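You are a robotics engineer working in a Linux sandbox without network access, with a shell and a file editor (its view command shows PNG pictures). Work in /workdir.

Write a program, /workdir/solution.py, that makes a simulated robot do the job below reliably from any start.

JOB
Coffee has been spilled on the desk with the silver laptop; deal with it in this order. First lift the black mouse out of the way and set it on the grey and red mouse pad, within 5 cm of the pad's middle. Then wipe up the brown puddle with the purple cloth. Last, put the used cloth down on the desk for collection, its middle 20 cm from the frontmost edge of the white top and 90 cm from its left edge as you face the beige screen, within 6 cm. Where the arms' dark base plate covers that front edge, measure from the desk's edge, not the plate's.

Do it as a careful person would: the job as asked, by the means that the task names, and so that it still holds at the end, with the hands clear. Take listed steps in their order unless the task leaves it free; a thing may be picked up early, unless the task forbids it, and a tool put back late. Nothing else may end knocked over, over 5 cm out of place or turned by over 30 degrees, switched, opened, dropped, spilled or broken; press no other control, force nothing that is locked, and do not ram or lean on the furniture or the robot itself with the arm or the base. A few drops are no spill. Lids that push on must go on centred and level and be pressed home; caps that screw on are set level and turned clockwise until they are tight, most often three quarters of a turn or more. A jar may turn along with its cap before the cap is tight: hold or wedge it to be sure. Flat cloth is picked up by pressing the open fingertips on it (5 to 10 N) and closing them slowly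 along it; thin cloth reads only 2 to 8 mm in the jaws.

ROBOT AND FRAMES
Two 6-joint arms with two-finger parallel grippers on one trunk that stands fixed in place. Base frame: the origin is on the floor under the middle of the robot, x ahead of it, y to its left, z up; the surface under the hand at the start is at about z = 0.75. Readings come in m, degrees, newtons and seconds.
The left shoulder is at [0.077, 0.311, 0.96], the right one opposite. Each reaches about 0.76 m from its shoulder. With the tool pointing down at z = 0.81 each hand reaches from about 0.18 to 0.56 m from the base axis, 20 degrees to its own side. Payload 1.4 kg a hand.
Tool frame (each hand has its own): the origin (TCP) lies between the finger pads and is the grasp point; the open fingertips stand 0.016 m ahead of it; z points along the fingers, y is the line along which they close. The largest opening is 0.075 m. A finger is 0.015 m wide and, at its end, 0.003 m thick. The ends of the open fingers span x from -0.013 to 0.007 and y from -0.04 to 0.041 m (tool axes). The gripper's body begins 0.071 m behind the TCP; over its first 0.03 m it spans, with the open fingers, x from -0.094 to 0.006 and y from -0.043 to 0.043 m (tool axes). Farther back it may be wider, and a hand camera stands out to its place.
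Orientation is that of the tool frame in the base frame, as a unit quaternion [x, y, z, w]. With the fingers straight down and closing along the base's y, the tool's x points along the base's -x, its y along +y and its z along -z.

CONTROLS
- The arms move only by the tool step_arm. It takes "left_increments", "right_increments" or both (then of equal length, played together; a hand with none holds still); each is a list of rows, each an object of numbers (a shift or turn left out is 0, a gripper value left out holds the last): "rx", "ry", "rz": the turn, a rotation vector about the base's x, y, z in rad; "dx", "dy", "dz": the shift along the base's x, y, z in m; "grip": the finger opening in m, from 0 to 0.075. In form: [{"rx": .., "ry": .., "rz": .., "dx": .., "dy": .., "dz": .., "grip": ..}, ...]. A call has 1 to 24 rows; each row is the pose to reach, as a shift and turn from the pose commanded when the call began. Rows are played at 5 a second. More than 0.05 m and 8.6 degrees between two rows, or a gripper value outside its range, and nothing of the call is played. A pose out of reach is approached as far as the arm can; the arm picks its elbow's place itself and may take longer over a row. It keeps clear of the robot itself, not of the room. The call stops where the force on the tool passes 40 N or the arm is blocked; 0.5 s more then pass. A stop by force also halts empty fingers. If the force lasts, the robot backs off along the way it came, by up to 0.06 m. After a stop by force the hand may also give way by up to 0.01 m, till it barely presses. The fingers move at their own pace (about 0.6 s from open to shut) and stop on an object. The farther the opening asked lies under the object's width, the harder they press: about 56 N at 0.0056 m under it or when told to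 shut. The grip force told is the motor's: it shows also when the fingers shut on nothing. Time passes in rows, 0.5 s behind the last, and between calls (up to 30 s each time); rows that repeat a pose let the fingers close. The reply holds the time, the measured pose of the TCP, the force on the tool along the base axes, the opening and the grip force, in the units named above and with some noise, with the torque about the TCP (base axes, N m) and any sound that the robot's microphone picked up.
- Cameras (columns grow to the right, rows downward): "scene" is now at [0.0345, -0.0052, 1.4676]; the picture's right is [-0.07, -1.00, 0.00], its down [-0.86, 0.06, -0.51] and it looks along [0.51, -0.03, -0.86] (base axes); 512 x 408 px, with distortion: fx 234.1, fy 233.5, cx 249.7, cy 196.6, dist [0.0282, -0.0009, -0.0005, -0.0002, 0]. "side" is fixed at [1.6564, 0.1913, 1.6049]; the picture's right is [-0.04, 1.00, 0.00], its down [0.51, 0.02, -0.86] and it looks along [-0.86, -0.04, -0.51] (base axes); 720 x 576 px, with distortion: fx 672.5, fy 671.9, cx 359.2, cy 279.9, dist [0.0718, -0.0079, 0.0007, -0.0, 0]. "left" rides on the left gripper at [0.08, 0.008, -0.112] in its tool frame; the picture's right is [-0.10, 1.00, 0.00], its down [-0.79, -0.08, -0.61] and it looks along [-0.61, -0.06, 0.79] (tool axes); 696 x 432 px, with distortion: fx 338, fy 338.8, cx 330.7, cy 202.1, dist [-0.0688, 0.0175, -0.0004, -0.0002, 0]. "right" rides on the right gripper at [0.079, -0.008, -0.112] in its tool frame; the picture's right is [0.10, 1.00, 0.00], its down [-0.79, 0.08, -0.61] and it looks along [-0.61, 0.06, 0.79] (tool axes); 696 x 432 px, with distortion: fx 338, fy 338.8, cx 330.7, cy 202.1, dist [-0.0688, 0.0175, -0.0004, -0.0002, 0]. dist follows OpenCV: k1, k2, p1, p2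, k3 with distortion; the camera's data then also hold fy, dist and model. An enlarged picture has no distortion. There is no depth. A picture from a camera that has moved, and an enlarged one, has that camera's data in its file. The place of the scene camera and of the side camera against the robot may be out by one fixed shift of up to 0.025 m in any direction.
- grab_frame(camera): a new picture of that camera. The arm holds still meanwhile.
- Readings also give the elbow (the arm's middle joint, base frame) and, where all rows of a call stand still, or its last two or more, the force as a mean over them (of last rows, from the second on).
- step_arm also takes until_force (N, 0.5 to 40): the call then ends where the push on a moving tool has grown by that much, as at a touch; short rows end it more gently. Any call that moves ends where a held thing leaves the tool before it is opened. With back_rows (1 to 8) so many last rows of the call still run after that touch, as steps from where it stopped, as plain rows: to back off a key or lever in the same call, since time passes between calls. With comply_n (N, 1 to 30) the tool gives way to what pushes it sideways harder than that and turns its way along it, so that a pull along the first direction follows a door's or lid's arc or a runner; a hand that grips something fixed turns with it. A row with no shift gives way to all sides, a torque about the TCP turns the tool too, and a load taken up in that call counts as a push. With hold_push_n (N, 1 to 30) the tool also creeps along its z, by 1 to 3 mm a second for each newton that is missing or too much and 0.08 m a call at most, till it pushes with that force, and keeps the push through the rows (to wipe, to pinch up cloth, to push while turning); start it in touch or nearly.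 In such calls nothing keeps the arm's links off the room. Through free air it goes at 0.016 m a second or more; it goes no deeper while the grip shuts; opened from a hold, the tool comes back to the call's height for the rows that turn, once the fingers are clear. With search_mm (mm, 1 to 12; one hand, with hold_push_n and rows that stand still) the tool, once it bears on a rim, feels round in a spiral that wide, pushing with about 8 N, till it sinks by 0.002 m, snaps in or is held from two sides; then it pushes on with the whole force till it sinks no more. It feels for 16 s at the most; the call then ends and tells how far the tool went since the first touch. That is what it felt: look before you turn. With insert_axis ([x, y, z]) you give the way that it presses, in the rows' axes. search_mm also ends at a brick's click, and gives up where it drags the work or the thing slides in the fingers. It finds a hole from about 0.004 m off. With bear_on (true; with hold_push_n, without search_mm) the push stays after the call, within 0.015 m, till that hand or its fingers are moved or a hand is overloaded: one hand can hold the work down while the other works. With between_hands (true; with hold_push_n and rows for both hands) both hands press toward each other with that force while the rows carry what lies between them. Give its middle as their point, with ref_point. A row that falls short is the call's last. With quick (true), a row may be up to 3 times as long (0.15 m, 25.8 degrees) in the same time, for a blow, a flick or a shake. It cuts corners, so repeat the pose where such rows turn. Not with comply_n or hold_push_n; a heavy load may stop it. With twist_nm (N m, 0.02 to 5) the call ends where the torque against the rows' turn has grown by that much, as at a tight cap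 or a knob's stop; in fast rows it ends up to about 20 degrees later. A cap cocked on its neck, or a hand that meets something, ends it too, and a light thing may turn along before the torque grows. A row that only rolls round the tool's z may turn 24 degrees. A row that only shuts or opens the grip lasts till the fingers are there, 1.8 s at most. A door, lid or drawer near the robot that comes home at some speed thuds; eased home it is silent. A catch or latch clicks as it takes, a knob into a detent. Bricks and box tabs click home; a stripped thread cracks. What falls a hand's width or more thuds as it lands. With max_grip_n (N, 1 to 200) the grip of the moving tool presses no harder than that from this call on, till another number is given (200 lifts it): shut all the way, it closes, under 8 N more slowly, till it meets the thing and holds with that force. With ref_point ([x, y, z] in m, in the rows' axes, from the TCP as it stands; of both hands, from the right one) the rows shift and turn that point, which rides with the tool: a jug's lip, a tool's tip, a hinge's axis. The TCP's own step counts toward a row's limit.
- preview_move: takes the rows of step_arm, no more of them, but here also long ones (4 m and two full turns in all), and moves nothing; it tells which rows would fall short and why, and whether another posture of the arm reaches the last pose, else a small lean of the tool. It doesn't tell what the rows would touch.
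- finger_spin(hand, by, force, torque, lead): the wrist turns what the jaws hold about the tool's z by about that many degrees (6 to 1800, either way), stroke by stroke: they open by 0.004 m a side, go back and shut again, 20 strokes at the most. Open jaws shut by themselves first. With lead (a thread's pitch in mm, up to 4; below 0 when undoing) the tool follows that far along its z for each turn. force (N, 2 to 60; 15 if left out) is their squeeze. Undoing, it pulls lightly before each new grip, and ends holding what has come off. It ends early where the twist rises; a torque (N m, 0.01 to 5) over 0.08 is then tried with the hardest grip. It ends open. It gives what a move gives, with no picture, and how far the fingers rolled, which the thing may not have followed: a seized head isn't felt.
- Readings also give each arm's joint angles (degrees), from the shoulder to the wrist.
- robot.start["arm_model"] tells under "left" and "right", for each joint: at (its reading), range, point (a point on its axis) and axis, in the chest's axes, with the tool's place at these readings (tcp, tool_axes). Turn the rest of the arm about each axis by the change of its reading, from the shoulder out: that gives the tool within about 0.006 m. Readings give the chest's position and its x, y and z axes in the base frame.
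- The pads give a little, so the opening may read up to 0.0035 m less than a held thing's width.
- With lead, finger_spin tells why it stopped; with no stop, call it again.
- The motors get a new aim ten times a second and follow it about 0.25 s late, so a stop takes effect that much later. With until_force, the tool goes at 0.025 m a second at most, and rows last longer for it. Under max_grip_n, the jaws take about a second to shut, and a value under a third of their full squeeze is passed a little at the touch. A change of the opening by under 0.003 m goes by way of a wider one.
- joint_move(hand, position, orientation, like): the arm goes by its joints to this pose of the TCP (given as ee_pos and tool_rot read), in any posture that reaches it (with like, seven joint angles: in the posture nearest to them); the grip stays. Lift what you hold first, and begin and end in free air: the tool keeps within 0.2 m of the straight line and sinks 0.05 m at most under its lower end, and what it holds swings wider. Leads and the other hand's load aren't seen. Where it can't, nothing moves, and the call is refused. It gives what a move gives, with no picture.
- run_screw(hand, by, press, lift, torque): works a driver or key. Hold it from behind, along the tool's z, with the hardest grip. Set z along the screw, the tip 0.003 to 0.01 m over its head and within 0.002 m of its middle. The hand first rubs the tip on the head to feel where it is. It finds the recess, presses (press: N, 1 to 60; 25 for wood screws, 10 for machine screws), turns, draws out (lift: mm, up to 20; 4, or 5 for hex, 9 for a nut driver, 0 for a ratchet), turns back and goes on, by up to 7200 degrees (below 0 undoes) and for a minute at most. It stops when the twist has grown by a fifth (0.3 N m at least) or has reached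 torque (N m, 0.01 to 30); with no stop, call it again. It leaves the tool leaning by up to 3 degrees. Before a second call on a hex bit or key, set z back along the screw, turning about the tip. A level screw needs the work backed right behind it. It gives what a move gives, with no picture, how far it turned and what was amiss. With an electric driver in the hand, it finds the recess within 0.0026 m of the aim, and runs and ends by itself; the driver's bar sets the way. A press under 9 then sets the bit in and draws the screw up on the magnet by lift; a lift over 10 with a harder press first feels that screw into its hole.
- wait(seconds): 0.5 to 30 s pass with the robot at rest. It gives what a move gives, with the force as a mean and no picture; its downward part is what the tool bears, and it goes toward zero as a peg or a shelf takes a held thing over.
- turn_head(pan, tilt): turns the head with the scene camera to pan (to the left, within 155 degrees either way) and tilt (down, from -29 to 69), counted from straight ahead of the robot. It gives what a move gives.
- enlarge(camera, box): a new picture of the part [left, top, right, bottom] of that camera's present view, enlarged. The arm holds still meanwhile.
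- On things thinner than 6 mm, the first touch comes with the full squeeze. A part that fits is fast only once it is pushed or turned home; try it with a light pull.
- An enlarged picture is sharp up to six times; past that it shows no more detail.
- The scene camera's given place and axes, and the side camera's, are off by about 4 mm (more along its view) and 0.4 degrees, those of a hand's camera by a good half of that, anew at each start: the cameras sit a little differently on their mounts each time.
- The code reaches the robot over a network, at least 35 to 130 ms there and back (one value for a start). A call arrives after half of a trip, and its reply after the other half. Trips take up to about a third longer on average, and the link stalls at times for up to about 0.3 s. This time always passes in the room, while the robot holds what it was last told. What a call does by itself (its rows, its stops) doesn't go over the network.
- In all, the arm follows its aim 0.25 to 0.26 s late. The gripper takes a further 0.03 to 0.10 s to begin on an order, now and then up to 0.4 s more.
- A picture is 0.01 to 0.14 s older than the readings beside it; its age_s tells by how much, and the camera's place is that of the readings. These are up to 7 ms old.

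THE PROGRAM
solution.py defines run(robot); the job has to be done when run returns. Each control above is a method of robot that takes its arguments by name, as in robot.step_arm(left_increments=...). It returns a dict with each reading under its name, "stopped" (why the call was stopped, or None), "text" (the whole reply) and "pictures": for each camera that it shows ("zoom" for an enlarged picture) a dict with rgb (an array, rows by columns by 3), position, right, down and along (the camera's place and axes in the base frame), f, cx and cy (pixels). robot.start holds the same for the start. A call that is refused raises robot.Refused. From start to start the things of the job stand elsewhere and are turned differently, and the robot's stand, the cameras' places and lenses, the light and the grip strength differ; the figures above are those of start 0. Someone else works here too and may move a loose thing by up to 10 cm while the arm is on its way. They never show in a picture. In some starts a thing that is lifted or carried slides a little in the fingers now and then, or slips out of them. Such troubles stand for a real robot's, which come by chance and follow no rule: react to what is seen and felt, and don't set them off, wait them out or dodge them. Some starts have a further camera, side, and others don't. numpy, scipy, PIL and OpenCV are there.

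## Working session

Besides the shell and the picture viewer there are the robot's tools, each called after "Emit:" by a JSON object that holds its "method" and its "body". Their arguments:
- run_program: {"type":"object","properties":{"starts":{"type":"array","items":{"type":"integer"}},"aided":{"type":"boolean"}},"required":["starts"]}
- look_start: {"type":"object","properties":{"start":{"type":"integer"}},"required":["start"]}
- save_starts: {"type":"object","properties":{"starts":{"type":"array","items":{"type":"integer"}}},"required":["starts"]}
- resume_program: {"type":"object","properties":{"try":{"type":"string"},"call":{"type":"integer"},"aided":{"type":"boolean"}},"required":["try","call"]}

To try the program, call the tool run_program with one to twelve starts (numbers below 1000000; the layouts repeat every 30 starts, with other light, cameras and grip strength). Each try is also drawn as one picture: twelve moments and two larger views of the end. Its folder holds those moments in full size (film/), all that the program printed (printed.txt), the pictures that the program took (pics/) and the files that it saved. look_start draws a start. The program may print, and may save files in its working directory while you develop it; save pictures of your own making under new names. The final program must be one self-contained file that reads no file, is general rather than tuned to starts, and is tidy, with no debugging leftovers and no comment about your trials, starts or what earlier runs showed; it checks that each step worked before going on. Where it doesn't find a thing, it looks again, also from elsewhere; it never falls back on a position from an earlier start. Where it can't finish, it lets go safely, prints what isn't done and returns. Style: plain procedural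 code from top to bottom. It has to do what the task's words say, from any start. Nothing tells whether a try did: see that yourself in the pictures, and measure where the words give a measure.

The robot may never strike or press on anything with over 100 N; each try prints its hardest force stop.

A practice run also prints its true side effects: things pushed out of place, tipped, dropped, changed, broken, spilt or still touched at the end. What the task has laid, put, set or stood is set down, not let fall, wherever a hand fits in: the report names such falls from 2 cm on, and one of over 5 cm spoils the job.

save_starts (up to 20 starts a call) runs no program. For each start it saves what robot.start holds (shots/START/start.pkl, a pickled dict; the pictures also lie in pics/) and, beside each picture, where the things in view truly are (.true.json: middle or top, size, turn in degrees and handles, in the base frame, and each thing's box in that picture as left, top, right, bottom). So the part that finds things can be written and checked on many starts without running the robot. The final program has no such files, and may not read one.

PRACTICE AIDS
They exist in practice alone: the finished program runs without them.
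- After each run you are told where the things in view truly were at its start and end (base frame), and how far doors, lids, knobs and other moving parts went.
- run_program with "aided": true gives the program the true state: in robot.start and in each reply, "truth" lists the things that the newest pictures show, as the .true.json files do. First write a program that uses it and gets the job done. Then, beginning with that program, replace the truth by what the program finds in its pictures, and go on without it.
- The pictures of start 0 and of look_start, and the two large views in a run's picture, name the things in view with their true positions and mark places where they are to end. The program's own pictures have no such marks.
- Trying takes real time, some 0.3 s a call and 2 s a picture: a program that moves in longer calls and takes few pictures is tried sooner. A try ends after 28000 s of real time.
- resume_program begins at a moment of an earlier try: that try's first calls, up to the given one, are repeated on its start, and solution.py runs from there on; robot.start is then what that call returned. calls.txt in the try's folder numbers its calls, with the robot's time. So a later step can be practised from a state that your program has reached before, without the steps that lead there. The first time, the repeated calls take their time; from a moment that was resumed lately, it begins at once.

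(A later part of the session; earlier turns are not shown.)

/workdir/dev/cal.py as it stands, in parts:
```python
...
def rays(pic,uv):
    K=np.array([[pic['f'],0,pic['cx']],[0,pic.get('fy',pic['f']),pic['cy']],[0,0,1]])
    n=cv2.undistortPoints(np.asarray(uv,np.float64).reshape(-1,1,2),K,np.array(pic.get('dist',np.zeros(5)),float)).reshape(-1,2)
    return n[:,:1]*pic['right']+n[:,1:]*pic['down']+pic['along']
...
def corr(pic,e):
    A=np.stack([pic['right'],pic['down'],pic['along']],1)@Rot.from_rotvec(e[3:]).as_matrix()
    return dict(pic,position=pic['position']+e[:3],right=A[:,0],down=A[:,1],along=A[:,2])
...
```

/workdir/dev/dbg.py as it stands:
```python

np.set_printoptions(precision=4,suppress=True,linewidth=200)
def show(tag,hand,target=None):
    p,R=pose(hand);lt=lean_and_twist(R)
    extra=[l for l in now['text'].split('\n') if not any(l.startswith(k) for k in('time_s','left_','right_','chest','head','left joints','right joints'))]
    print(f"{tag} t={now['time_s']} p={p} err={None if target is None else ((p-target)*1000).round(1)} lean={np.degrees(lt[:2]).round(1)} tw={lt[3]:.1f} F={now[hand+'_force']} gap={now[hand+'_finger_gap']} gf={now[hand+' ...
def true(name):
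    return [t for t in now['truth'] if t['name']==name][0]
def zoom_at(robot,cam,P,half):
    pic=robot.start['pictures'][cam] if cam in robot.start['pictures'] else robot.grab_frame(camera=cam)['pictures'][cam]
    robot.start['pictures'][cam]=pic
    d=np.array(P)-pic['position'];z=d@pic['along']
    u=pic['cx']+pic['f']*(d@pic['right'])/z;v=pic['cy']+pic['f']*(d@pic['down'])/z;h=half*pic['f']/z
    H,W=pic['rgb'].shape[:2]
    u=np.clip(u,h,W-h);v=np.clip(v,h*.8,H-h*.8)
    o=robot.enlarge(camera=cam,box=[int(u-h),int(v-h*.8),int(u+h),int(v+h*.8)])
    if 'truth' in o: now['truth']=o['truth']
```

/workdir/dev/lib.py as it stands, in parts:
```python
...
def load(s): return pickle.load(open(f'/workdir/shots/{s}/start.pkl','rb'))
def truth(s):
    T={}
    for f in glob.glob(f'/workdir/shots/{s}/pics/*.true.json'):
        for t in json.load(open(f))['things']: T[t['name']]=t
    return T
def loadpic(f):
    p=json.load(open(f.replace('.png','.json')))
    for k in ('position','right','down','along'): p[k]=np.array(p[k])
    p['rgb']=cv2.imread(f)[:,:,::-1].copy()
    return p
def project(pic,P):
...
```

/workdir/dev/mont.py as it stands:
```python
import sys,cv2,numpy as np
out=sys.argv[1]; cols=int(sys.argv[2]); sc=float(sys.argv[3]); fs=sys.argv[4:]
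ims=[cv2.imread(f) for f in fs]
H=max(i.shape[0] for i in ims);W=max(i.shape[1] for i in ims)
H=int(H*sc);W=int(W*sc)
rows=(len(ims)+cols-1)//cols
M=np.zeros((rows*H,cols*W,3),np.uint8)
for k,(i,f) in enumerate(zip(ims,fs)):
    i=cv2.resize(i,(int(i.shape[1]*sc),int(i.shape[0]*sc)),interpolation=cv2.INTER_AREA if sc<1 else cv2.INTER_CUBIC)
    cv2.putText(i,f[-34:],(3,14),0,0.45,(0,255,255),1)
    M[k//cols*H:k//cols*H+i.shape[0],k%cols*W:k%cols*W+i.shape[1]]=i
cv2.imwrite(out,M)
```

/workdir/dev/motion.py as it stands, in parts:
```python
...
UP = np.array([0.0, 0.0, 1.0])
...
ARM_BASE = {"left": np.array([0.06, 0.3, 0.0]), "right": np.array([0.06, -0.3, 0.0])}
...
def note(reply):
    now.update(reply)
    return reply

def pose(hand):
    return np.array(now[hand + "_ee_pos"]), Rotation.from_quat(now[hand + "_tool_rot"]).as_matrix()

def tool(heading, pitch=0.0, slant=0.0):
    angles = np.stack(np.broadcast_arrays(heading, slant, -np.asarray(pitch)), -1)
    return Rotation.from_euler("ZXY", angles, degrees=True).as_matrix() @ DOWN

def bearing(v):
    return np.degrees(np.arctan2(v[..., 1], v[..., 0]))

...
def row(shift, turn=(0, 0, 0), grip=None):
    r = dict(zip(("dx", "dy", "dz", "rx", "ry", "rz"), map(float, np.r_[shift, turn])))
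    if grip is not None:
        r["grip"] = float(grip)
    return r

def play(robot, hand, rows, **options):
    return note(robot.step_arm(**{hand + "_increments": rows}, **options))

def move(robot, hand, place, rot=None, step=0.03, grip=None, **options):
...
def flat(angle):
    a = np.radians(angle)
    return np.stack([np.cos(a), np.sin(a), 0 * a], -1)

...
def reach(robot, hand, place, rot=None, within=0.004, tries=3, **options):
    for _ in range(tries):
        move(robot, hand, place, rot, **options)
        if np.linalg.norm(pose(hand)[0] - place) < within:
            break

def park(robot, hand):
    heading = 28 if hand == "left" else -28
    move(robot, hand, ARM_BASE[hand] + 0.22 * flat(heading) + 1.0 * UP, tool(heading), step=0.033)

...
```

```bash
cd /workdir; ls runs/005_start5/pics | grep png | tr '\n' ' '; f(){ P=runs/005_start$1/pics; ls $P/*_left.png | sed -n 2,5p; ls $P/*zoom.png | sed -n 3p; }; python3 dev/mont.py /tmp/m.png 5 0.5 $(f 1) $(f 4) $(f 5) $(f 13)
```

```text
000_left.png 000_right.png 000_scene.png 000_side.png 004_scene.png 005_zoom.png 006_zoom.png 008_left.png 013_left.png 015_left.png 016_zoom.png 019_left.png 023_left.png 027_left.png 029_left.png 030_zoom.png 035_zoom.png 038_scene.png 
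```

View /tmp/m.png

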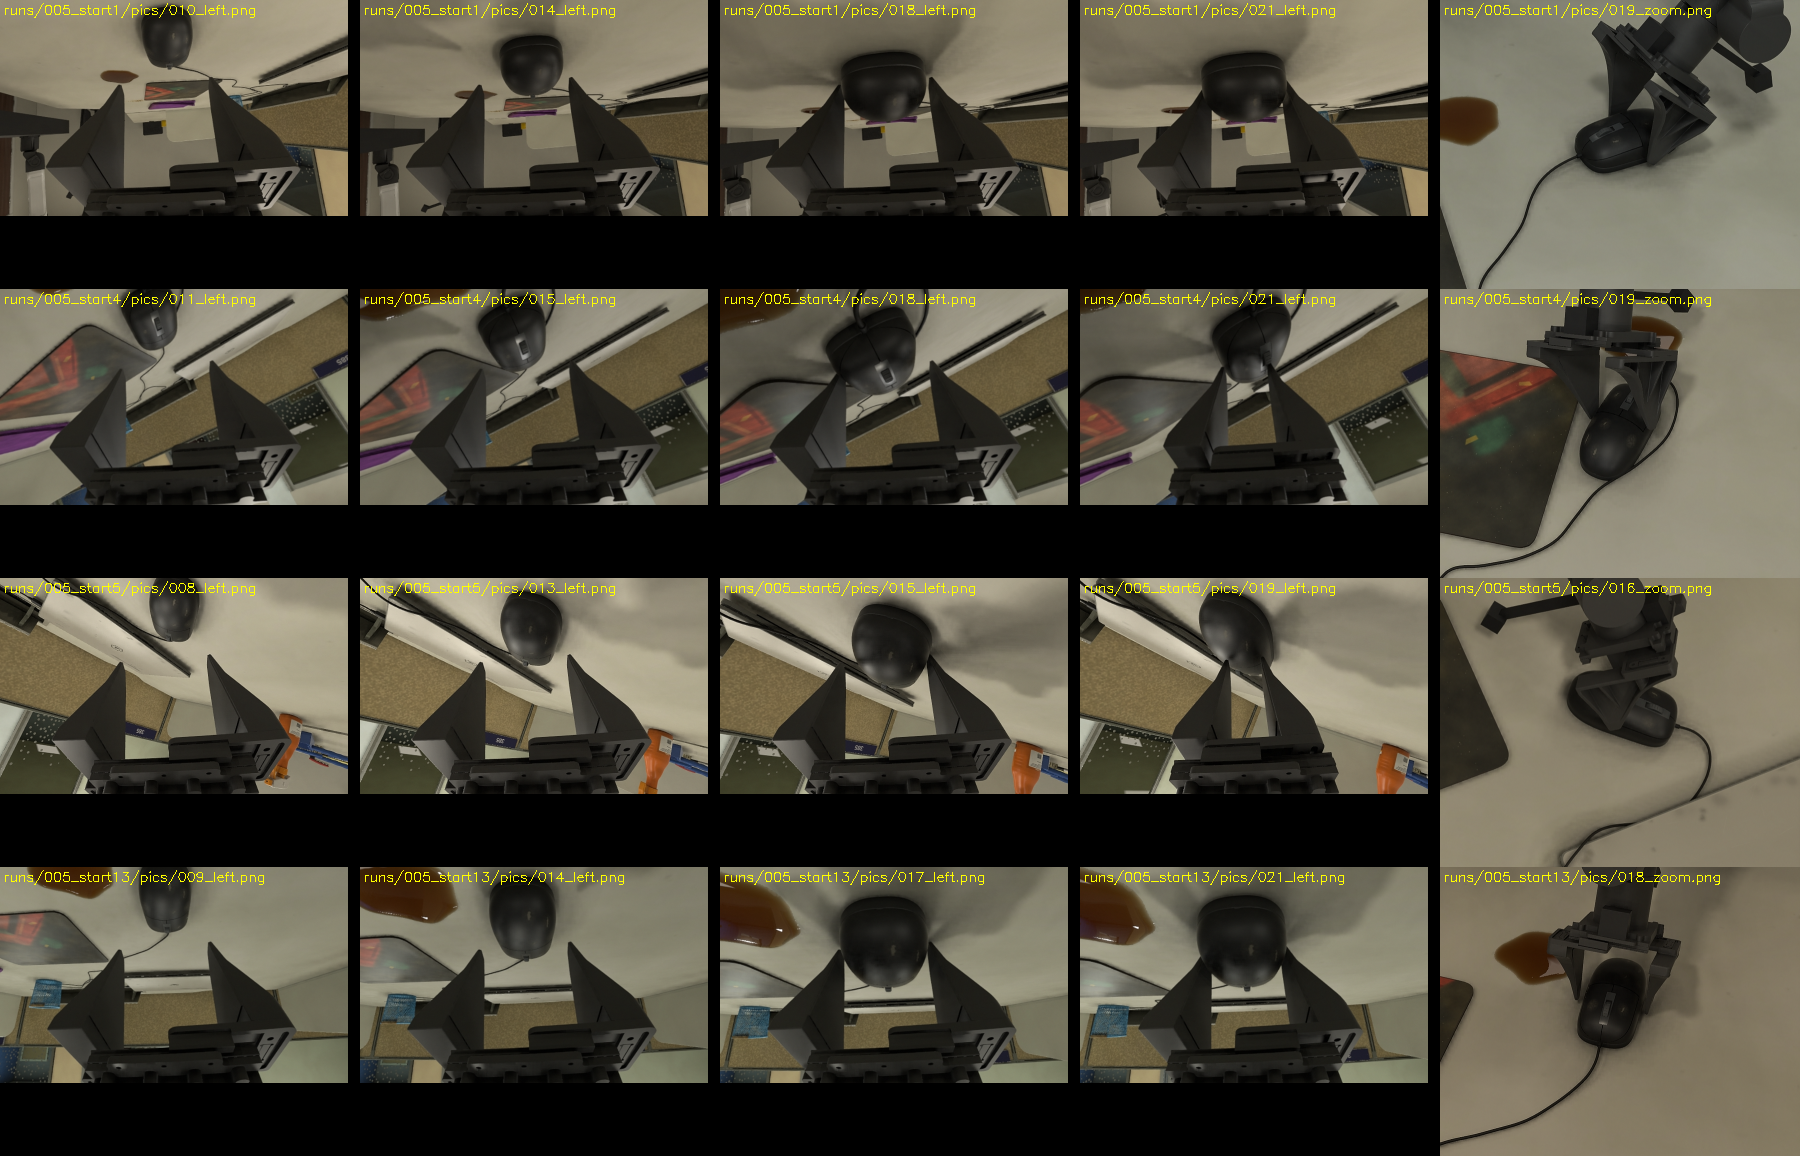

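```bash
cd /workdir/dev; cat > shape.py <<'E'
from cal import *
import re
def sil(pic,c,k):
    g=cv2.GaussianBlur(pic['rgb'].astype(np.float32),(0,0),0.8).max(2)
    desk=np.percentile(g,85)
    m=ndimage.binary_fill_holes(g<desk*0.42)
    K=cv2.getStructuringElement(cv2.MORPH_ELLIPSE,(k,k))
    m=cv2.morphologyEx(m.astype(np.uint8),cv2.MORPH_OPEN,K)
    lab,n=ndimage.label(m);uv=project(pic,np.array([c]))[0]
    cs=np.array(ndimage.center_of_mass(m,lab,range(1,n+1)))[:,::-1]
    m=lab==np.linalg.norm(cs-uv,axis=1).argmin()+1
    return cv2.findContours(m.astype(np.uint8),0,1)[0][0][:,0].astype(float)
XS=np.array([-.0585,-.055,-.047,-.035,-.018,0,.02,.038,.05,.056,.0585])
def model(P):
    P=P.reshape(3,-1) ;pts=[]
    for x,w,s,t in zip(XS,*P):
        a=np.radians(np.arange(0,181,15))
        pts+=[np.stack([x+0*a,w*np.cos(a),s+(t-s)*np.sin(a)],1),[[x*BOT[0],w*BOT[1],0.001],[x*BOT[0],-w*BOT[1],0.001]]]
    return np.vstack(pts)
BOT=[.93,.9]
if __name__=='__main__':
    E=np.load('camerr.npy');V=[]
    end={1:([.627,-.09,.752],-134),4:([.624,-.111,.752],30),5:([.727,.154,.75],-32),13:([.599,-.005,.752],-99)}
    def add(f,s,c,yaw,k,hand=False):
        pic=loadpic(f)
        if not hand: pic=corr(pic,E[s]*([1,1,1,0,0,0] if 'side' in f or '004_start' in f else 1))
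        V.append((f,pic,np.array(c),yaw+90,sil(pic,np.array(c)+[0,0,.018],k),hand))
    for s in (1,4,5,13):
        m=truth(s)['mouse'];c=m['centre'][:2]+[.75]
        add(f'../runs/005_start{s}/pics/006_zoom.png',s,c,m['yaw'],31)
    m=truth(0)['mouse'];c=m['centre'][:2]+[.75]
    add('../runs/003_start0/pics/005_zoom.png',0,c,m['yaw'],31)
    add('../runs/004_start0/pics/022_zoom.png',0,c,m['yaw'],31)
    add('../runs/005_start1/pics/014_left.png',1,[.554,.248,.75],-169,31,True)
    add('../runs/005_start13/pics/014_left.png',13,[.468,.28,.75],-89,31,True)
    for s in (1,2,6,7,8,10,11,13,14,15,16,18,19):
        m=truth(s)['mouse'];add(f'../shots/{s}/pics/000_side.png',s,m['centre'][:2]+[.75],m['yaw'],11)
    ang=np.radians(np.arange(0,360,10));Dd=np.stack([np.cos(ang),np.sin(ang)])
    P0=np.array([[.006,.014,.023,.029,.0315,.0315,.031,.029,.024,.015,.006],[.012]*11,[.014,.021,.028,.033,.036,.036,.034,.03,.025,.02,.015]]).ravel()
    def proj(x,i):
        f,pic,c,yaw,ct,hand=V[i];e=x[35+6*i:41+6*i];BOT[:]=x[33:35]
        return project(corr(pic,e),model(x[:33])@Rot.from_euler('z',yaw,degrees=True).as_matrix().T+c)
    def F(x):
        o=[(x[:33]-P0)/0.006,np.diff((x[:33]-P0).reshape(3,-1),2).ravel()/0.002,(x[33:35]-[.93,.9])/.1,[(x[4:6].mean()-.0315)/.0002,(x[26:28].mean()-.036)/.0002]]
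        for i,(f,pic,c,yaw,ct,hand) in enumerate(V):
            e=x[35+6*i:41+6*i]
            r=((proj(x,i)@Dd).max(0)-(ct@Dd).max(0)-0.4)/1.0
            o+=[r/(1+r*r/4)**.25,e[:3]/0.01,e[3:]/(0.06 if hand else 0.007)]
        return np.concatenate(o)
    x=least_squares(F,np.r_[P0,BOT,np.zeros(6*len(V))],x_scale=0.01,max_nfev=25).x
    print((x[:33].reshape(3,-1)*1000).round(1),x[33:35])
    ims=[]
    for i,(f,pic,c,yaw,ct,hand) in enumerate(V):
        if hand: print(f,x[35+6*i:38+6*i]*1000,np.degrees(x[38+6*i:41+6*i]))
        uv=proj(x,i);m=uv.mean(0);h=np.ptp(uv,axis=0).max()*0.65;k=150/h
        im=cv2.warpAffine((255*(pic['rgb'][:,:,::-1]/255.)**.6).astype(np.uint8),np.array([[k,0,150-k*m[0]],[0,k,150-k*m[1]]]),(300,300),flags=cv2.INTER_CUBIC)
        cv2.polylines(im,[cv2.convexHull(((uv-m)*k+150).round().astype(np.int32))],True,(0,255,0),1);ims.append(im)
    cv2.imwrite('/tmp/m.png',np.vstack([np.hstack(ims[i:i+5]) for i in (0,5)]))
E
time python3 shape.py
```

```text
[[ 8.7 17.5 24.4 29.4 31.4 31.5 31.7 30.4 25.7 16.6  6.3]
 [ 1.8  8.9 13.2 15.3 16.6 16.1 15.5 15.5 13.9 11.9 10. ]
 [11.2 19.8 26.8 32.3 36.2 35.9 34.1 31.  26.3 20.4 15.1]] [0.9732 1.0218]
../runs/005_start1/pics/014_left.png [-4.6096  0.2685  6.9264] [ 3.4933  0.8906 -3.5508]
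../runs/005_start13/pics/014_left.png [-5.4194 -1.9679  3.2642] [-0.8308  1.4549  0.0281]
real	0m21.150s
user	0m23.575s
sys	0m0.222s
```

View /tmp/m.png

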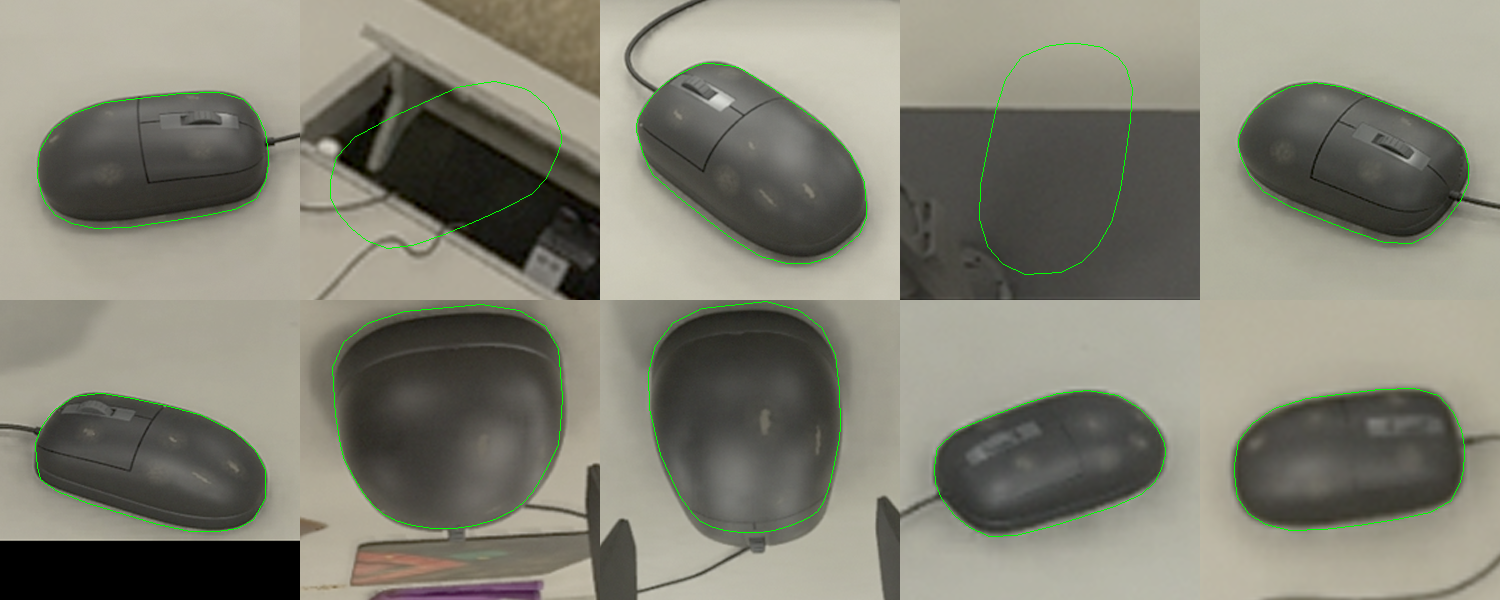

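```bash
cd /workdir/dev; cat > manh.py <<'E'
from cal import *
def manhattan(pic,yaw):
    g=(255*(pic['rgb'].mean(2)/255)**.6).astype(np.uint8)
    L=cv2.createLineSegmentDetector().detect(g)[0][:,0]
    ln=np.hypot(*(L[:,2:]-L[:,:2]).T);L=L[ln>22];ln=ln[ln>22]
    n=np.cross(rays(pic,L[:,:2]),rays(pic,L[:,2:]));n/=np.linalg.norm(n,axis=1)[:,None]
    A=Rot.from_euler('z',yaw,degrees=True).as_matrix()
    G=np.radians(np.stack(np.meshgrid(*[np.arange(-9,9.1,1.)]*3),-1).reshape(-1,3))
    def res(e): return np.abs(np.einsum('...ij,nj->...ni',A.T@Rot.from_rotvec(e).as_matrix(),n)).min(-1)
    sc=(np.exp(-(res(G)/0.012)**2)*ln).sum(-1)
    e=least_squares(lambda e:(lambda r:r/np.sqrt(1+r*r))(res(e)/0.008)*np.sqrt(ln),G[sc.argmax()]).x
    return e,(ln*(res(e)<0.008)).sum()
if __name__=='__main__':
    for s in (1,4,5,13):
        for f in sorted(glob.glob(f'../runs/005_start{s}/pics/*_left.png')):
            pic=loadpic(f);e,w=manhattan(pic,-45 if s==4 else 0)
            print(s,f[-12:-9],np.degrees(e).round(1),int(w),end=' | ')
        print()
E
python3 manh.py; ls ../runs/005_start4/pics | grep -e zoom.png -e scene.png| tr '\n' ' '; cd ..;  f(){ P=runs/005_start$1/pics; ls $P/*_scene.png | sed -n 2,3p; ls $P/*zoom.png | sed -n '1p;5p'; }; python3 dev/mont.py /tmp/m.png 4 0.8 $(f 1) $(f 4) $(f 13)
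```

```text
1 000 [0.4 1.5 1.8] 3575 | 1 010 [0.9 3.1 1.5] 2962 | 1 014 [1.  2.9 1.5] 2332 | 1 018 [ -0.1   4.5 -10.4] 1798 | 1 021 [ 4.   5.1 -8.8] 2031 | 1 024 [1.2 6.5 1.5] 2269 | 1 028 [0.9 2.  2.5] 3061 | 1 030 [0.8 2.3 2.4] 2519 | 
4 000 [ 2.2 -1.5 -2.8] 1804 | 4 011 [ 2.9 -1.4 -0.2] 3538 | 4 015 [ 3.  -1.4 -0.4] 3592 | 4 018 [ 2.9 -1.5 -0.2] 2769 | 4 021 [ 2.6 -2.1 -0.1] 3635 | 4 026 [ 2.8 -1.5 -0.1] 3420 | 4 029 [ 3.  -2.  -0.4] 3549 | 4 031 [ 3. -2. -0.] 3243 | 
5 000 [-2.9 -3.1  2.8] 2003 | 5 008 [-3.8 -0.5  1.4] 2563 | 5 013 [-3.8 -0.7  0.9] 2258 | 5 015 [-3.8 -0.7  1.2] 2335 | 5 019 [-3.8 -0.6  0.8] 2405 | 5 023 [-3.8 -0.6  1. ] 2197 | 5 027 [-3.1  1.4  1.1] 3304 | 5 029 [-3.1  1.4  0.9] 3094 | 
13 000 [ 0.  -1.   1.1] 2073 | 13 009 [-1.4  0.8  2.1] 2557 | 13 014 [-1.3  0.8  2.4] 2322 | 13 017 [-1.2  0.6  3.2] 2397 | 13 021 [-1.4  0.7  2.3] 2533 | 13 024 [-1.2  0.8  2.3] 2804 | 13 028 [0.9 4.2 5.5] 2182 | 13 030 [ 0.9  3.3 10.4] 2099 | 
000_scene.png 005_scene.png 006_zoom.png 007_zoom.png 019_zoom.png 033_zoom.png 038_zoom.png 040_scene.png 
```

View /tmp/m.png

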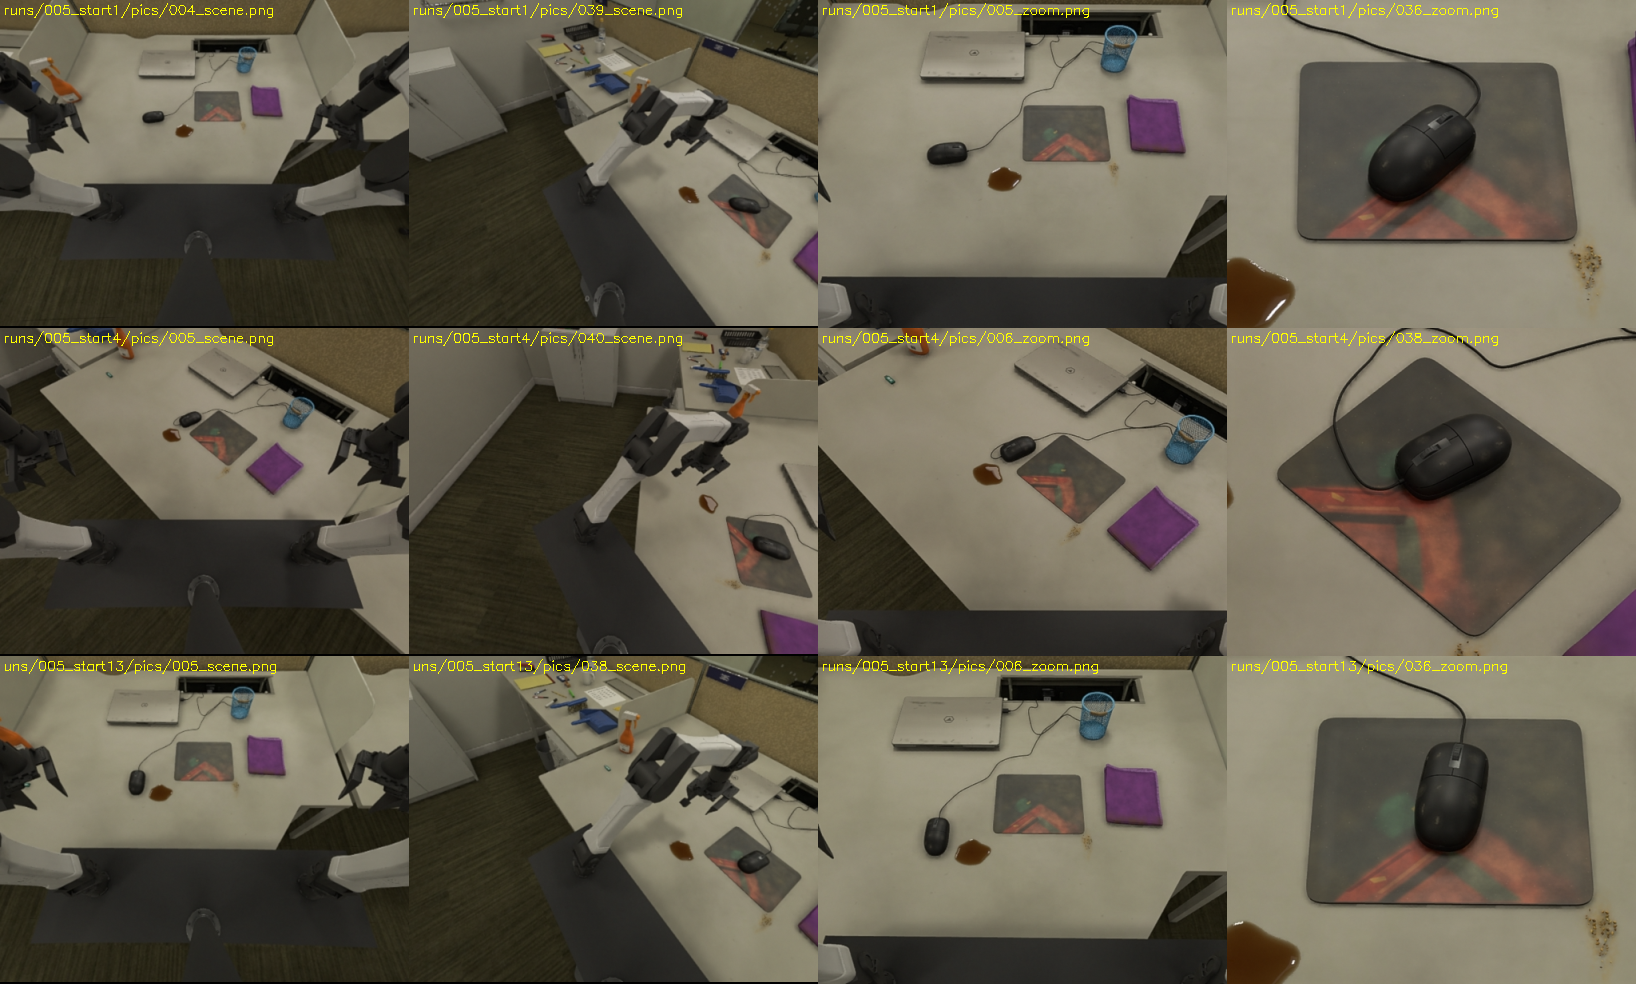

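```bash
cd /workdir/dev; cat >> dbg.py <<'E'
import builtins
def print(*a):
    with open('log.txt','a') as f: builtins.print(*a,file=f)
E
cat > e3.py <<'E'

def trace(robot,h,pts,step):
    p0=pts[0];rows=[]
    for a,b in zip(pts[:-1],pts[1:]):
        n=int(np.linalg.norm(b-a)/step)+1
        rows+=[a+(b-a)*(i+1)/n for i in range(n)]
    for k in range(0,len(rows),24):
        play(robot,h,[row(q-p0) for q in rows[k:k+24]]);p0=rows[k:k+24][-1];show('trace',h,p0)
def run(robot):
    note(robot.start)
    h='right'
    pad=np.array(true('mouse pad')['centre']);pad[2]=.75
    mode={(64,-5):0,(59,-5):1,(64,0):2,(59,-10):3}[(round(pad[0]*100),round(pad[1]*100))]
    pud=pad+[-0.166,0.176,0];spot=pad+[-0.283,0.004,0]
    c=np.array(true('purple cloth')['centre'])+[[-0.01,0,0.01,-0.02][mode],0.0,0];c[2]=.75
    note(robot.turn_head(pan=0,tilt=66));del robot.start['pictures']['scene']
    R=tool(bearing(c-ARM_BASE[h]),36)
    t=c+[0,0,0.06];reach(robot,h,t,R,within=0.008);show('over',h,t)
    zoom_at(robot,'scene',pud,0.2)
    play(robot,h,[row(np.array([0,0,-0.07])*i/7-flat(bearing(c-ARM_BASE[h]))*0.004*max(0,i-3)) for i in range(1,8)]);show('down',h,c)
    play(robot,h,[row([0,0,0],grip=g) for g in np.linspace(0.07,0,8)]);show('close',h,c)
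    t=pose(h)[0]+[-0.07,0,0.19];move(robot,h,t,R,step=0.02);show('lift',h,t)
    zoom_at(robot,'side',t-[0,0,.05],0.25);print(true('purple cloth'))
    out=flat(bearing(pud-ARM_BASE[h]));side=np.cross(UP,out);R=tool(bearing(out),38 if mode!=2 else 42)
    t=pud+[0,0,0.16]-0.06*out;move(robot,h,t,R,step=0.03);show('carry',h,t)
    t=pud+[0,0,0.05]-0.01*out;reach(robot,h,t,R,step=0.02,within=.01);show('lower',h,t)
    depth=[0.05,0.05,0.05,0.03][mode]
    for rnd in range(3):
        play(robot,h,[row((-UP*depth-out*0.25*depth)*i/4) for i in range(1,5)]);show('press',h,pud)
        if rnd==0: zoom_at(robot,'side',pud,0.2)
        p=pose(h)[0]
        if mode in(0,2): trace(robot,h,[p,p+side*.08,p-side*.08,p+side*.08,p-side*.08,p],0.02)
        elif mode==1: trace(robot,h,[p]+[p+0.06*flat(a) for a in range(0,721,30)]+[p],0.02)
        else: trace(robot,h,[p]+[p+0.06*flat(a) for a in range(0,721,30)]+[p],0.02)
        play(robot,h,[row((UP*0.14-out*0.03)*i/6) for i in range(1,7)])
        t=spot+[-0.03,-0.07,0.15];move(robot,h,t,tool(30,20));show('away',h,t)
        zoom_at(robot,'scene',pud,0.2);print(true('purple cloth'))
        if rnd<2:
            move(robot,h,pud+[0,0,0.14]-0.05*out,R)
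            t=pud+[0,0,0.05]-0.01*out;reach(robot,h,t,R,step=0.02,within=.01);show('lower',h,t)
    move(robot,h,spot+[0,0,0.14],tool(35,25))
    t=spot+[0,0,0.035];move(robot,h,t,tool(35,30),step=0.015);show('lay',h,t)
    play(robot,h,[row([0,0,0],grip=g) for g in (0.03,0.05,0.07)]);show('open',h,t)
    t=spot+[-0.04,-0.03,0.15];move(robot,h,t,step=0.02);park(robot,h)
    zoom_at(robot,'scene',(spot+pud)/2,0.3);print(true('purple cloth'),spot)
E
cat motion.py dbg.py e3.py > ../solution.py
```

```text
(no output)
```

Emit:
{"method": "run_program", "body": {"starts": [0,2,6,5], "aided": true}}

```text
start 0: the program ran to its end; ended at 96 s after 39 calls; force stops 0; side effects: none; picture: runs/006_start0/film.png
truly, at the start (base frame, m): mouse middle [0.6, 0.266, 0.768], turned 156.0 degrees; mouse pad middle [0.643, -0.054, 0.751], its own corners [[0.538, 0.073, 0.752], [0.538, -0.18, 0.752], [0.749, -0.18, 0.752], [0.749, 0.072, 0.752]], 100% lying open; purple cloth middle [0.672, -0.333, 0.757], its own corners [[0.772, -0.418, 0.752], [0.774, -0.413, 0.755], [0.773, -0.409, 0.759], [0.76, -0.418, 0.763]], 26% lying open; desk front strip top [0.296, 0.295, 0.75], turned -90.0 degrees; USB stick middle [0.5, 0.694, 0.754], turned 0.0 degrees; right mouse button middle [0.574, 0.243, 0.773], turned to -0.0 degrees (shut 0.0, open 2.0); scroll wheel middle [0.588, 0.238, 0.774], turned to 0.0 degrees (shut 0.0, open 360.0); left mouse button middle [0.599, 0.232, 0.774], turned to -0.0 degrees (shut 0.0, open 2.0)
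truly, at the end (base frame, m): mouse middle [0.6, 0.266, 0.768], turned 156.0 degrees; mouse pad middle [0.644, -0.054, 0.751], its own corners [[0.545, 0.067, 0.752], [0.538, -0.18, 0.752], [0.749, -0.18, 0.752], [0.749, 0.072, 0.752]], 100% lying open; purple cloth middle [0.375, -0.057, 0.767], its own corners [[0.425, -0.1, 0.752], [0.454, -0.063, 0.752], [0.493, -0.062, 0.752], [0.491, -0.073, 0.76]], 22% lying open; desk front strip top [0.296, 0.295, 0.75], turned -90.0 degrees; USB stick middle [0.5, 0.694, 0.754], turned 0.0 degrees; right mouse button middle [0.574, 0.243, 0.773], turned to -0.0 degrees (shut 0.0, open 2.0); scroll wheel middle [0.588, 0.238, 0.774], turned to 0.0 degrees (shut 0.0, open 360.0); left mouse button middle [0.599, 0.232, 0.774], turned to -0.0 degrees (shut 0.0, open 2.0)
truly, parts that move: right mouse button turns from 0 (shut) to 2 (open) degrees: -0 at the start, -0 to -0 on the way, -0 at the end; scroll wheel turns from 0 (shut) to 360 (open) degrees: 0 at the start, 0 to 0 on the way, 0 at the end; left mouse button turns from 0 (shut) to 2 (open) degrees: -0 at the start, -0 to -0 on the way, -0 at the end

start 2: the program ran to its end; ended at 100 s after 42 calls; force stops 0; side effects: none; picture: runs/006_start2/film.png
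truly, at the start (base frame, m): mouse middle [0.656, 0.222, 0.768], turned 28.0 degrees; mouse pad middle [0.593, -0.054, 0.751], its own corners [[0.488, 0.073, 0.752], [0.488, -0.18, 0.752], [0.699, -0.18, 0.752], [0.699, 0.072, 0.752]], 100% lying open; purple cloth middle [0.622, -0.333, 0.757], its own corners [[0.722, -0.418, 0.752], [0.724, -0.413, 0.755], [0.723, -0.409, 0.759], [0.71, -0.418, 0.763]], 26% lying open; desk front strip top [0.246, 0.295, 0.75], turned -90.0 degrees; USB stick middle [0.45, 0.694, 0.754], turned 0.0 degrees; surface cleaner bottle trigger middle [0.641, 0.721, 0.93], turned to -0.0 degrees (shut 0.0, open 20.0); surface cleaner bottle middle [0.63, 0.75, 0.862], turned 110.0 degrees; left mouse button middle [0.63, 0.243, 0.774], turned to -0.0 degrees (shut 0.0, open 2.0); scroll wheel middle [0.641, 0.249, 0.774], turned to 0.0 degrees (shut 0.0, open 360.0)
truly, at the end (base frame, m): mouse middle [0.656, 0.222, 0.768], turned 28.0 degrees; mouse pad middle [0.594, -0.054, 0.751], its own corners [[0.493, 0.072, 0.754], [0.488, -0.18, 0.752], [0.699, -0.18, 0.752], [0.699, 0.072, 0.752]], 100% lying open; purple cloth middle [0.312, -0.056, 0.769], its own corners [[0.359, -0.053, 0.752], [0.375, -0.061, 0.752], [0.395, -0.064, 0.752], [0.403, -0.076, 0.753]], 20% lying open; desk front strip top [0.246, 0.295, 0.75], turned -90.0 degrees; USB stick middle [0.45, 0.694, 0.754], turned 0.0 degrees; surface cleaner bottle trigger middle [0.641, 0.721, 0.93], turned to -0.0 degrees (shut 0.0, open 20.0); surface cleaner bottle middle [0.63, 0.75, 0.862], turned 110.0 degrees; left mouse button middle [0.63, 0.243, 0.774], turned to -0.0 degrees (shut 0.0, open 2.0); scroll wheel middle [0.641, 0.249, 0.774], turned to 0.0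 degrees (shut 0.0, open 360.0)
truly, parts that move: surface cleaner bottle trigger turns from 0 (shut) to 20 (open) degrees: -0 at the start, -0 to -0 on the way, -0 at the end; left mouse button turns from 0 (shut) to 2 (open) degrees: -0 at the start, -0 to -0 on the way, -0 at the end; scroll wheel turns from 0 (shut) to 360 (open) degrees: 0 at the start, 0 to 0 on the way, 0 at the end; right mouse button turns from 0 (shut) to 2 (open) degrees: -0 at the start, -0 to -0 on the way, -0 at the end

start 6: the program ran to its end; ended at 77 s after 39 calls; force stops 0; side effects: none; picture: runs/006_start6/film.png
truly, at the start (base frame, m): mouse middle [0.62, 0.422, 0.768], turned -11.0 degrees; mouse pad middle [0.643, -0.004, 0.751], its own corners [[0.538, 0.123, 0.752], [0.538, -0.13, 0.752], [0.749, -0.13, 0.752], [0.749, 0.122, 0.752]], 100% lying open; purple cloth middle [0.672, -0.283, 0.757], its own corners [[0.772, -0.368, 0.752], [0.774, -0.363, 0.755], [0.773, -0.359, 0.759], [0.76, -0.368, 0.763]], 26% lying open; desk front strip top [0.296, 0.345, 0.75], turned -90.0 degrees; left mouse button middle [0.613, 0.455, 0.774], turned to -0.0 degrees (shut 0.0, open 2.0); USB stick middle [0.5, 0.744, 0.754], turned 0.0 degrees; scroll wheel middle [0.626, 0.452, 0.774], turned to 0.0 degrees (shut 0.0, open 360.0)
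truly, at the end (base frame, m): mouse middle [0.62, 0.422, 0.768], turned -11.0 degrees; mouse pad middle [0.644, -0.004, 0.751], its own corners [[0.548, 0.116, 0.752], [0.538, -0.13, 0.752], [0.749, -0.13, 0.752], [0.749, 0.122, 0.752]], 100% lying open; purple cloth middle [0.359, -0.018, 0.769], its own corners [[0.427, 0.014, 0.752], [0.457, -0.041, 0.752], [0.465, -0.026, 0.753], [0.46, -0.035, 0.757]], 21% lying open; desk front strip top [0.296, 0.345, 0.75], turned -90.0 degrees; left mouse button middle [0.613, 0.455, 0.774], turned to -0.0 degrees (shut 0.0, open 2.0); USB stick middle [0.5, 0.744, 0.754], turned 0.0 degrees; scroll wheel middle [0.626, 0.452, 0.774], turned to 0.0 degrees (shut 0.0, open 360.0)
truly, parts that move: left mouse button turns from 0 (shut) to 2 (open) degrees: -0 at the start, -0 to -0 on the way, -0 at the end; scroll wheel turns from 0 (shut) to 360 (open) degrees: 0 at the start, 0 to 0 on the way, 0 at the end; right mouse button turns from 0 (shut) to 2 (open) degrees: -0 at the start, -0 to -0 on the way, -0 at the end

start 5: the program ran to its end; ended at 100 s after 42 calls; force stops 0; side effects: none; picture: runs/006_start5/film.png
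truly, at the start (base frame, m): mouse middle [0.69, 0.159, 0.768], turned -42.0 degrees; mouse pad middle [0.593, -0.104, 0.751], its own corners [[0.488, 0.023, 0.752], [0.488, -0.23, 0.752], [0.699, -0.23, 0.752], [0.699, 0.022, 0.752]], 100% lying open; purple cloth middle [0.622, -0.383, 0.757], its own corners [[0.722, -0.468, 0.752], [0.724, -0.463, 0.755], [0.723, -0.459, 0.759], [0.71, -0.468, 0.763]], 26% lying open; desk front strip top [0.246, 0.245, 0.75], turned -90.0 degrees; USB stick middle [0.45, 0.644, 0.754], turned 0.0 degrees; surface cleaner bottle trigger middle [0.641, 0.671, 0.93], turned to -0.0 degrees (shut 0.0, open 20.0)
truly, at the end (base frame, m): mouse middle [0.69, 0.159, 0.768], turned -42.0 degrees; mouse pad middle [0.594, -0.103, 0.751], its own corners [[0.498, 0.024, 0.752], [0.488, -0.228, 0.752], [0.698, -0.23, 0.752], [0.699, 0.022, 0.752]], 100% lying open; purple cloth middle [0.332, -0.1, 0.771], its own corners [[0.382, -0.108, 0.758], [0.442, -0.117, 0.752], [0.448, -0.104, 0.752], [0.448, -0.108, 0.756]], 20% lying open; desk front strip top [0.246, 0.245, 0.75], turned -90.0 degrees; USB stick middle [0.45, 0.644, 0.754], turned 0.0 degrees; surface cleaner bottle trigger middle [0.641, 0.671, 0.93], turned to -0.0 degrees (shut 0.0, open 20.0)
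truly, parts that move: surface cleaner bottle trigger turns from 0 (shut) to 20 (open) degrees: -0 at the start, -0 to -0 on the way, -0 at the end; left mouse button turns from 0 (shut) to 2 (open) degrees: -0 at the start, -0 to -0 on the way, -0 at the end; scroll wheel turns from 0 (shut) to 360 (open) degrees: 0 at the start, 0 to 0 on the way, 0 at the end; right mouse button turns from 0 (shut) to 2 (open) degrees: -0 at the start, -0 to -0 on the way, -0 at the end
```

```bash
cd /workdir; ls runs/006_start0; grep -v name $(find runs/006_start0 -name log.txt) | cut -c1-170 | head -12; grep -h -e close -e 'out of reach' $(find runs/006_* -name log.txt) | cut -c1-230 | head; python3 - <<'E'
import cv2,glob,numpy as np
rows=[]
for s in (0,2,6,5):
    fs=sorted(glob.glob(f'runs/006_start{s}/pics/*zoom.png'))[2:]
    r=[]
    for i,f in enumerate(fs):
        im=cv2.resize(cv2.imread(f),(340,272),interpolation=cv2.INTER_AREA).astype(float)
        if 0<i<4:
            m=np.median(im.reshape(-1,3),0);im=128+(im/m-1)*500
        r.append(im.clip(0,255).astype(np.uint8))
    rows.append(np.hstack(r))
cv2.imwrite('/tmp/m.png',np.vstack(rows))
E
```

```text
calls.txt
film
film.png
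log.txt
pics
printed.txt
solution.py
over t=4.4 p=[ 0.66   -0.3324  0.8143] err=[-2.   0.6  4.3] lean=[ -2.1 -36.1] tw=-2.9 F=[-8.8, 1.0, 0.2] gap=0.0749 gf=0.0 stop=None []
down t=6.6 p=[ 0.6762 -0.3322  0.7803] err=[14.2  0.8 30.3] lean=[ -1.8 -43.4] tw=-2.7 F=[4.9, -0.4, 5.3] gap=0.0748 gf=0.1 stop=None []
close t=14.8 p=[ 0.6769 -0.3312  0.7807] err=[14.9  1.8 30.7] lean=[ -1.7 -43.8] tw=-3.0 F=[-0.5, 0.4, 3.8] gap=0.0128 gf=51.9 stop=None []
lift t=17.6 p=[ 0.574  -0.3288  0.9171] err=[-32.9   2.4 -53.6] lean=[ -1.4 -26.8] tw=-3.1 F=[0.6, -0.1, -4.3] gap=0.0126 gf=50.8 stop=None []
carry t=21.2 p=[0.4357 0.0702 0.9233] err=[ 0.9 -9.1 13.3] lean=[ 26.3 -28.3] tw=42.7 F=[-5.6, -6.5, -1.7] gap=0.0122 gf=47.1 stop=None []
lower t=23.2 p=[0.4754 0.117  0.8056] err=[5.4 2.1 5.6] lean=[ 27.3 -27.6] tw=45.3 F=[-6.0, -5.7, 3.0] gap=0.0122 gf=46.7 stop=None []
press t=24.6 p=[0.482  0.1243 0.79  ] err=[ 5.   2.3 40. ] lean=[ 30.8 -31.1] tw=45.7 F=[-0.2, -0.3, 8.3] gap=0.0121 gf=46.5 stop=None []
trace t=30.1 p=[0.447  0.1697 0.7906] err=[-3.4 14.2  0.6] lean=[ 33.7 -31.8] tw=46.7 F=[1.3, 5.5, 5.0] gap=0.0119 gf=46.0 stop=None []
trace t=33.1 p=[0.5002 0.1184 0.788 ] err=[18.2 -5.9 -2. ] lean=[ 31.1 -34.4] tw=45.8 F=[4.6, -0.9, 4.6] gap=0.0119 gf=45.6 stop=None []
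away t=37.1 p=[ 0.3284 -0.1073  0.9117] err=[-1.6 12.7 11.7] lean=[ 12.3 -17.8] tw=32.5 F=[4.2, 3.5, -0.2] gap=0.012 gf=45.8 stop=None []
lower t=41.2 p=[0.4714 0.116  0.8047] err=[1.4 1.1 4.7] lean=[ 26.8 -27.2] tw=44.7 F=[-7.1, -7.6, 1.2] gap=0.0119 gf=45.3 stop=None []
press t=42.6 p=[0.4805 0.126  0.7907] err=[ 3.5  4.  40.7] lean=[ 30.9 -31.6] tw=44.9 F=[1.7, 1.4, 7.9] gap=0.0115 gf=45.4 stop=None []
close t=14.8 p=[ 0.6769 -0.3312  0.7807] err=[14.9  1.8 30.7] lean=[ -1.7 -43.8] tw=-3.0 F=[-0.5, 0.4, 3.8] gap=0.0128 gf=51.9 stop=None []
close t=9.2 p=[ 0.6384 -0.3331  0.7778] err=[16.4 -0.1 27.8] lean=[ -2.8 -44. ] tw=-3.2 F=[1.9, -0.4, 4.7] gap=0.0139 gf=49.3 stop=None []
close t=14.3 p=[ 0.6198 -0.3836  0.7811] err=[17.8 -0.6 31.1] lean=[ -6.4 -43.5] tw=-8.4 F=[-1.1, 0.3, 8.1] gap=0.0142 gf=53.5 stop=None []
close t=9.6 p=[ 0.6953 -0.2811  0.7835] err=[13.3  1.9 33.5] lean=[  1.1 -43.4] tw=1.5 F=[-4.1, -0.1, 5.1] gap=0.0134 gf=59.9 stop=None []
```

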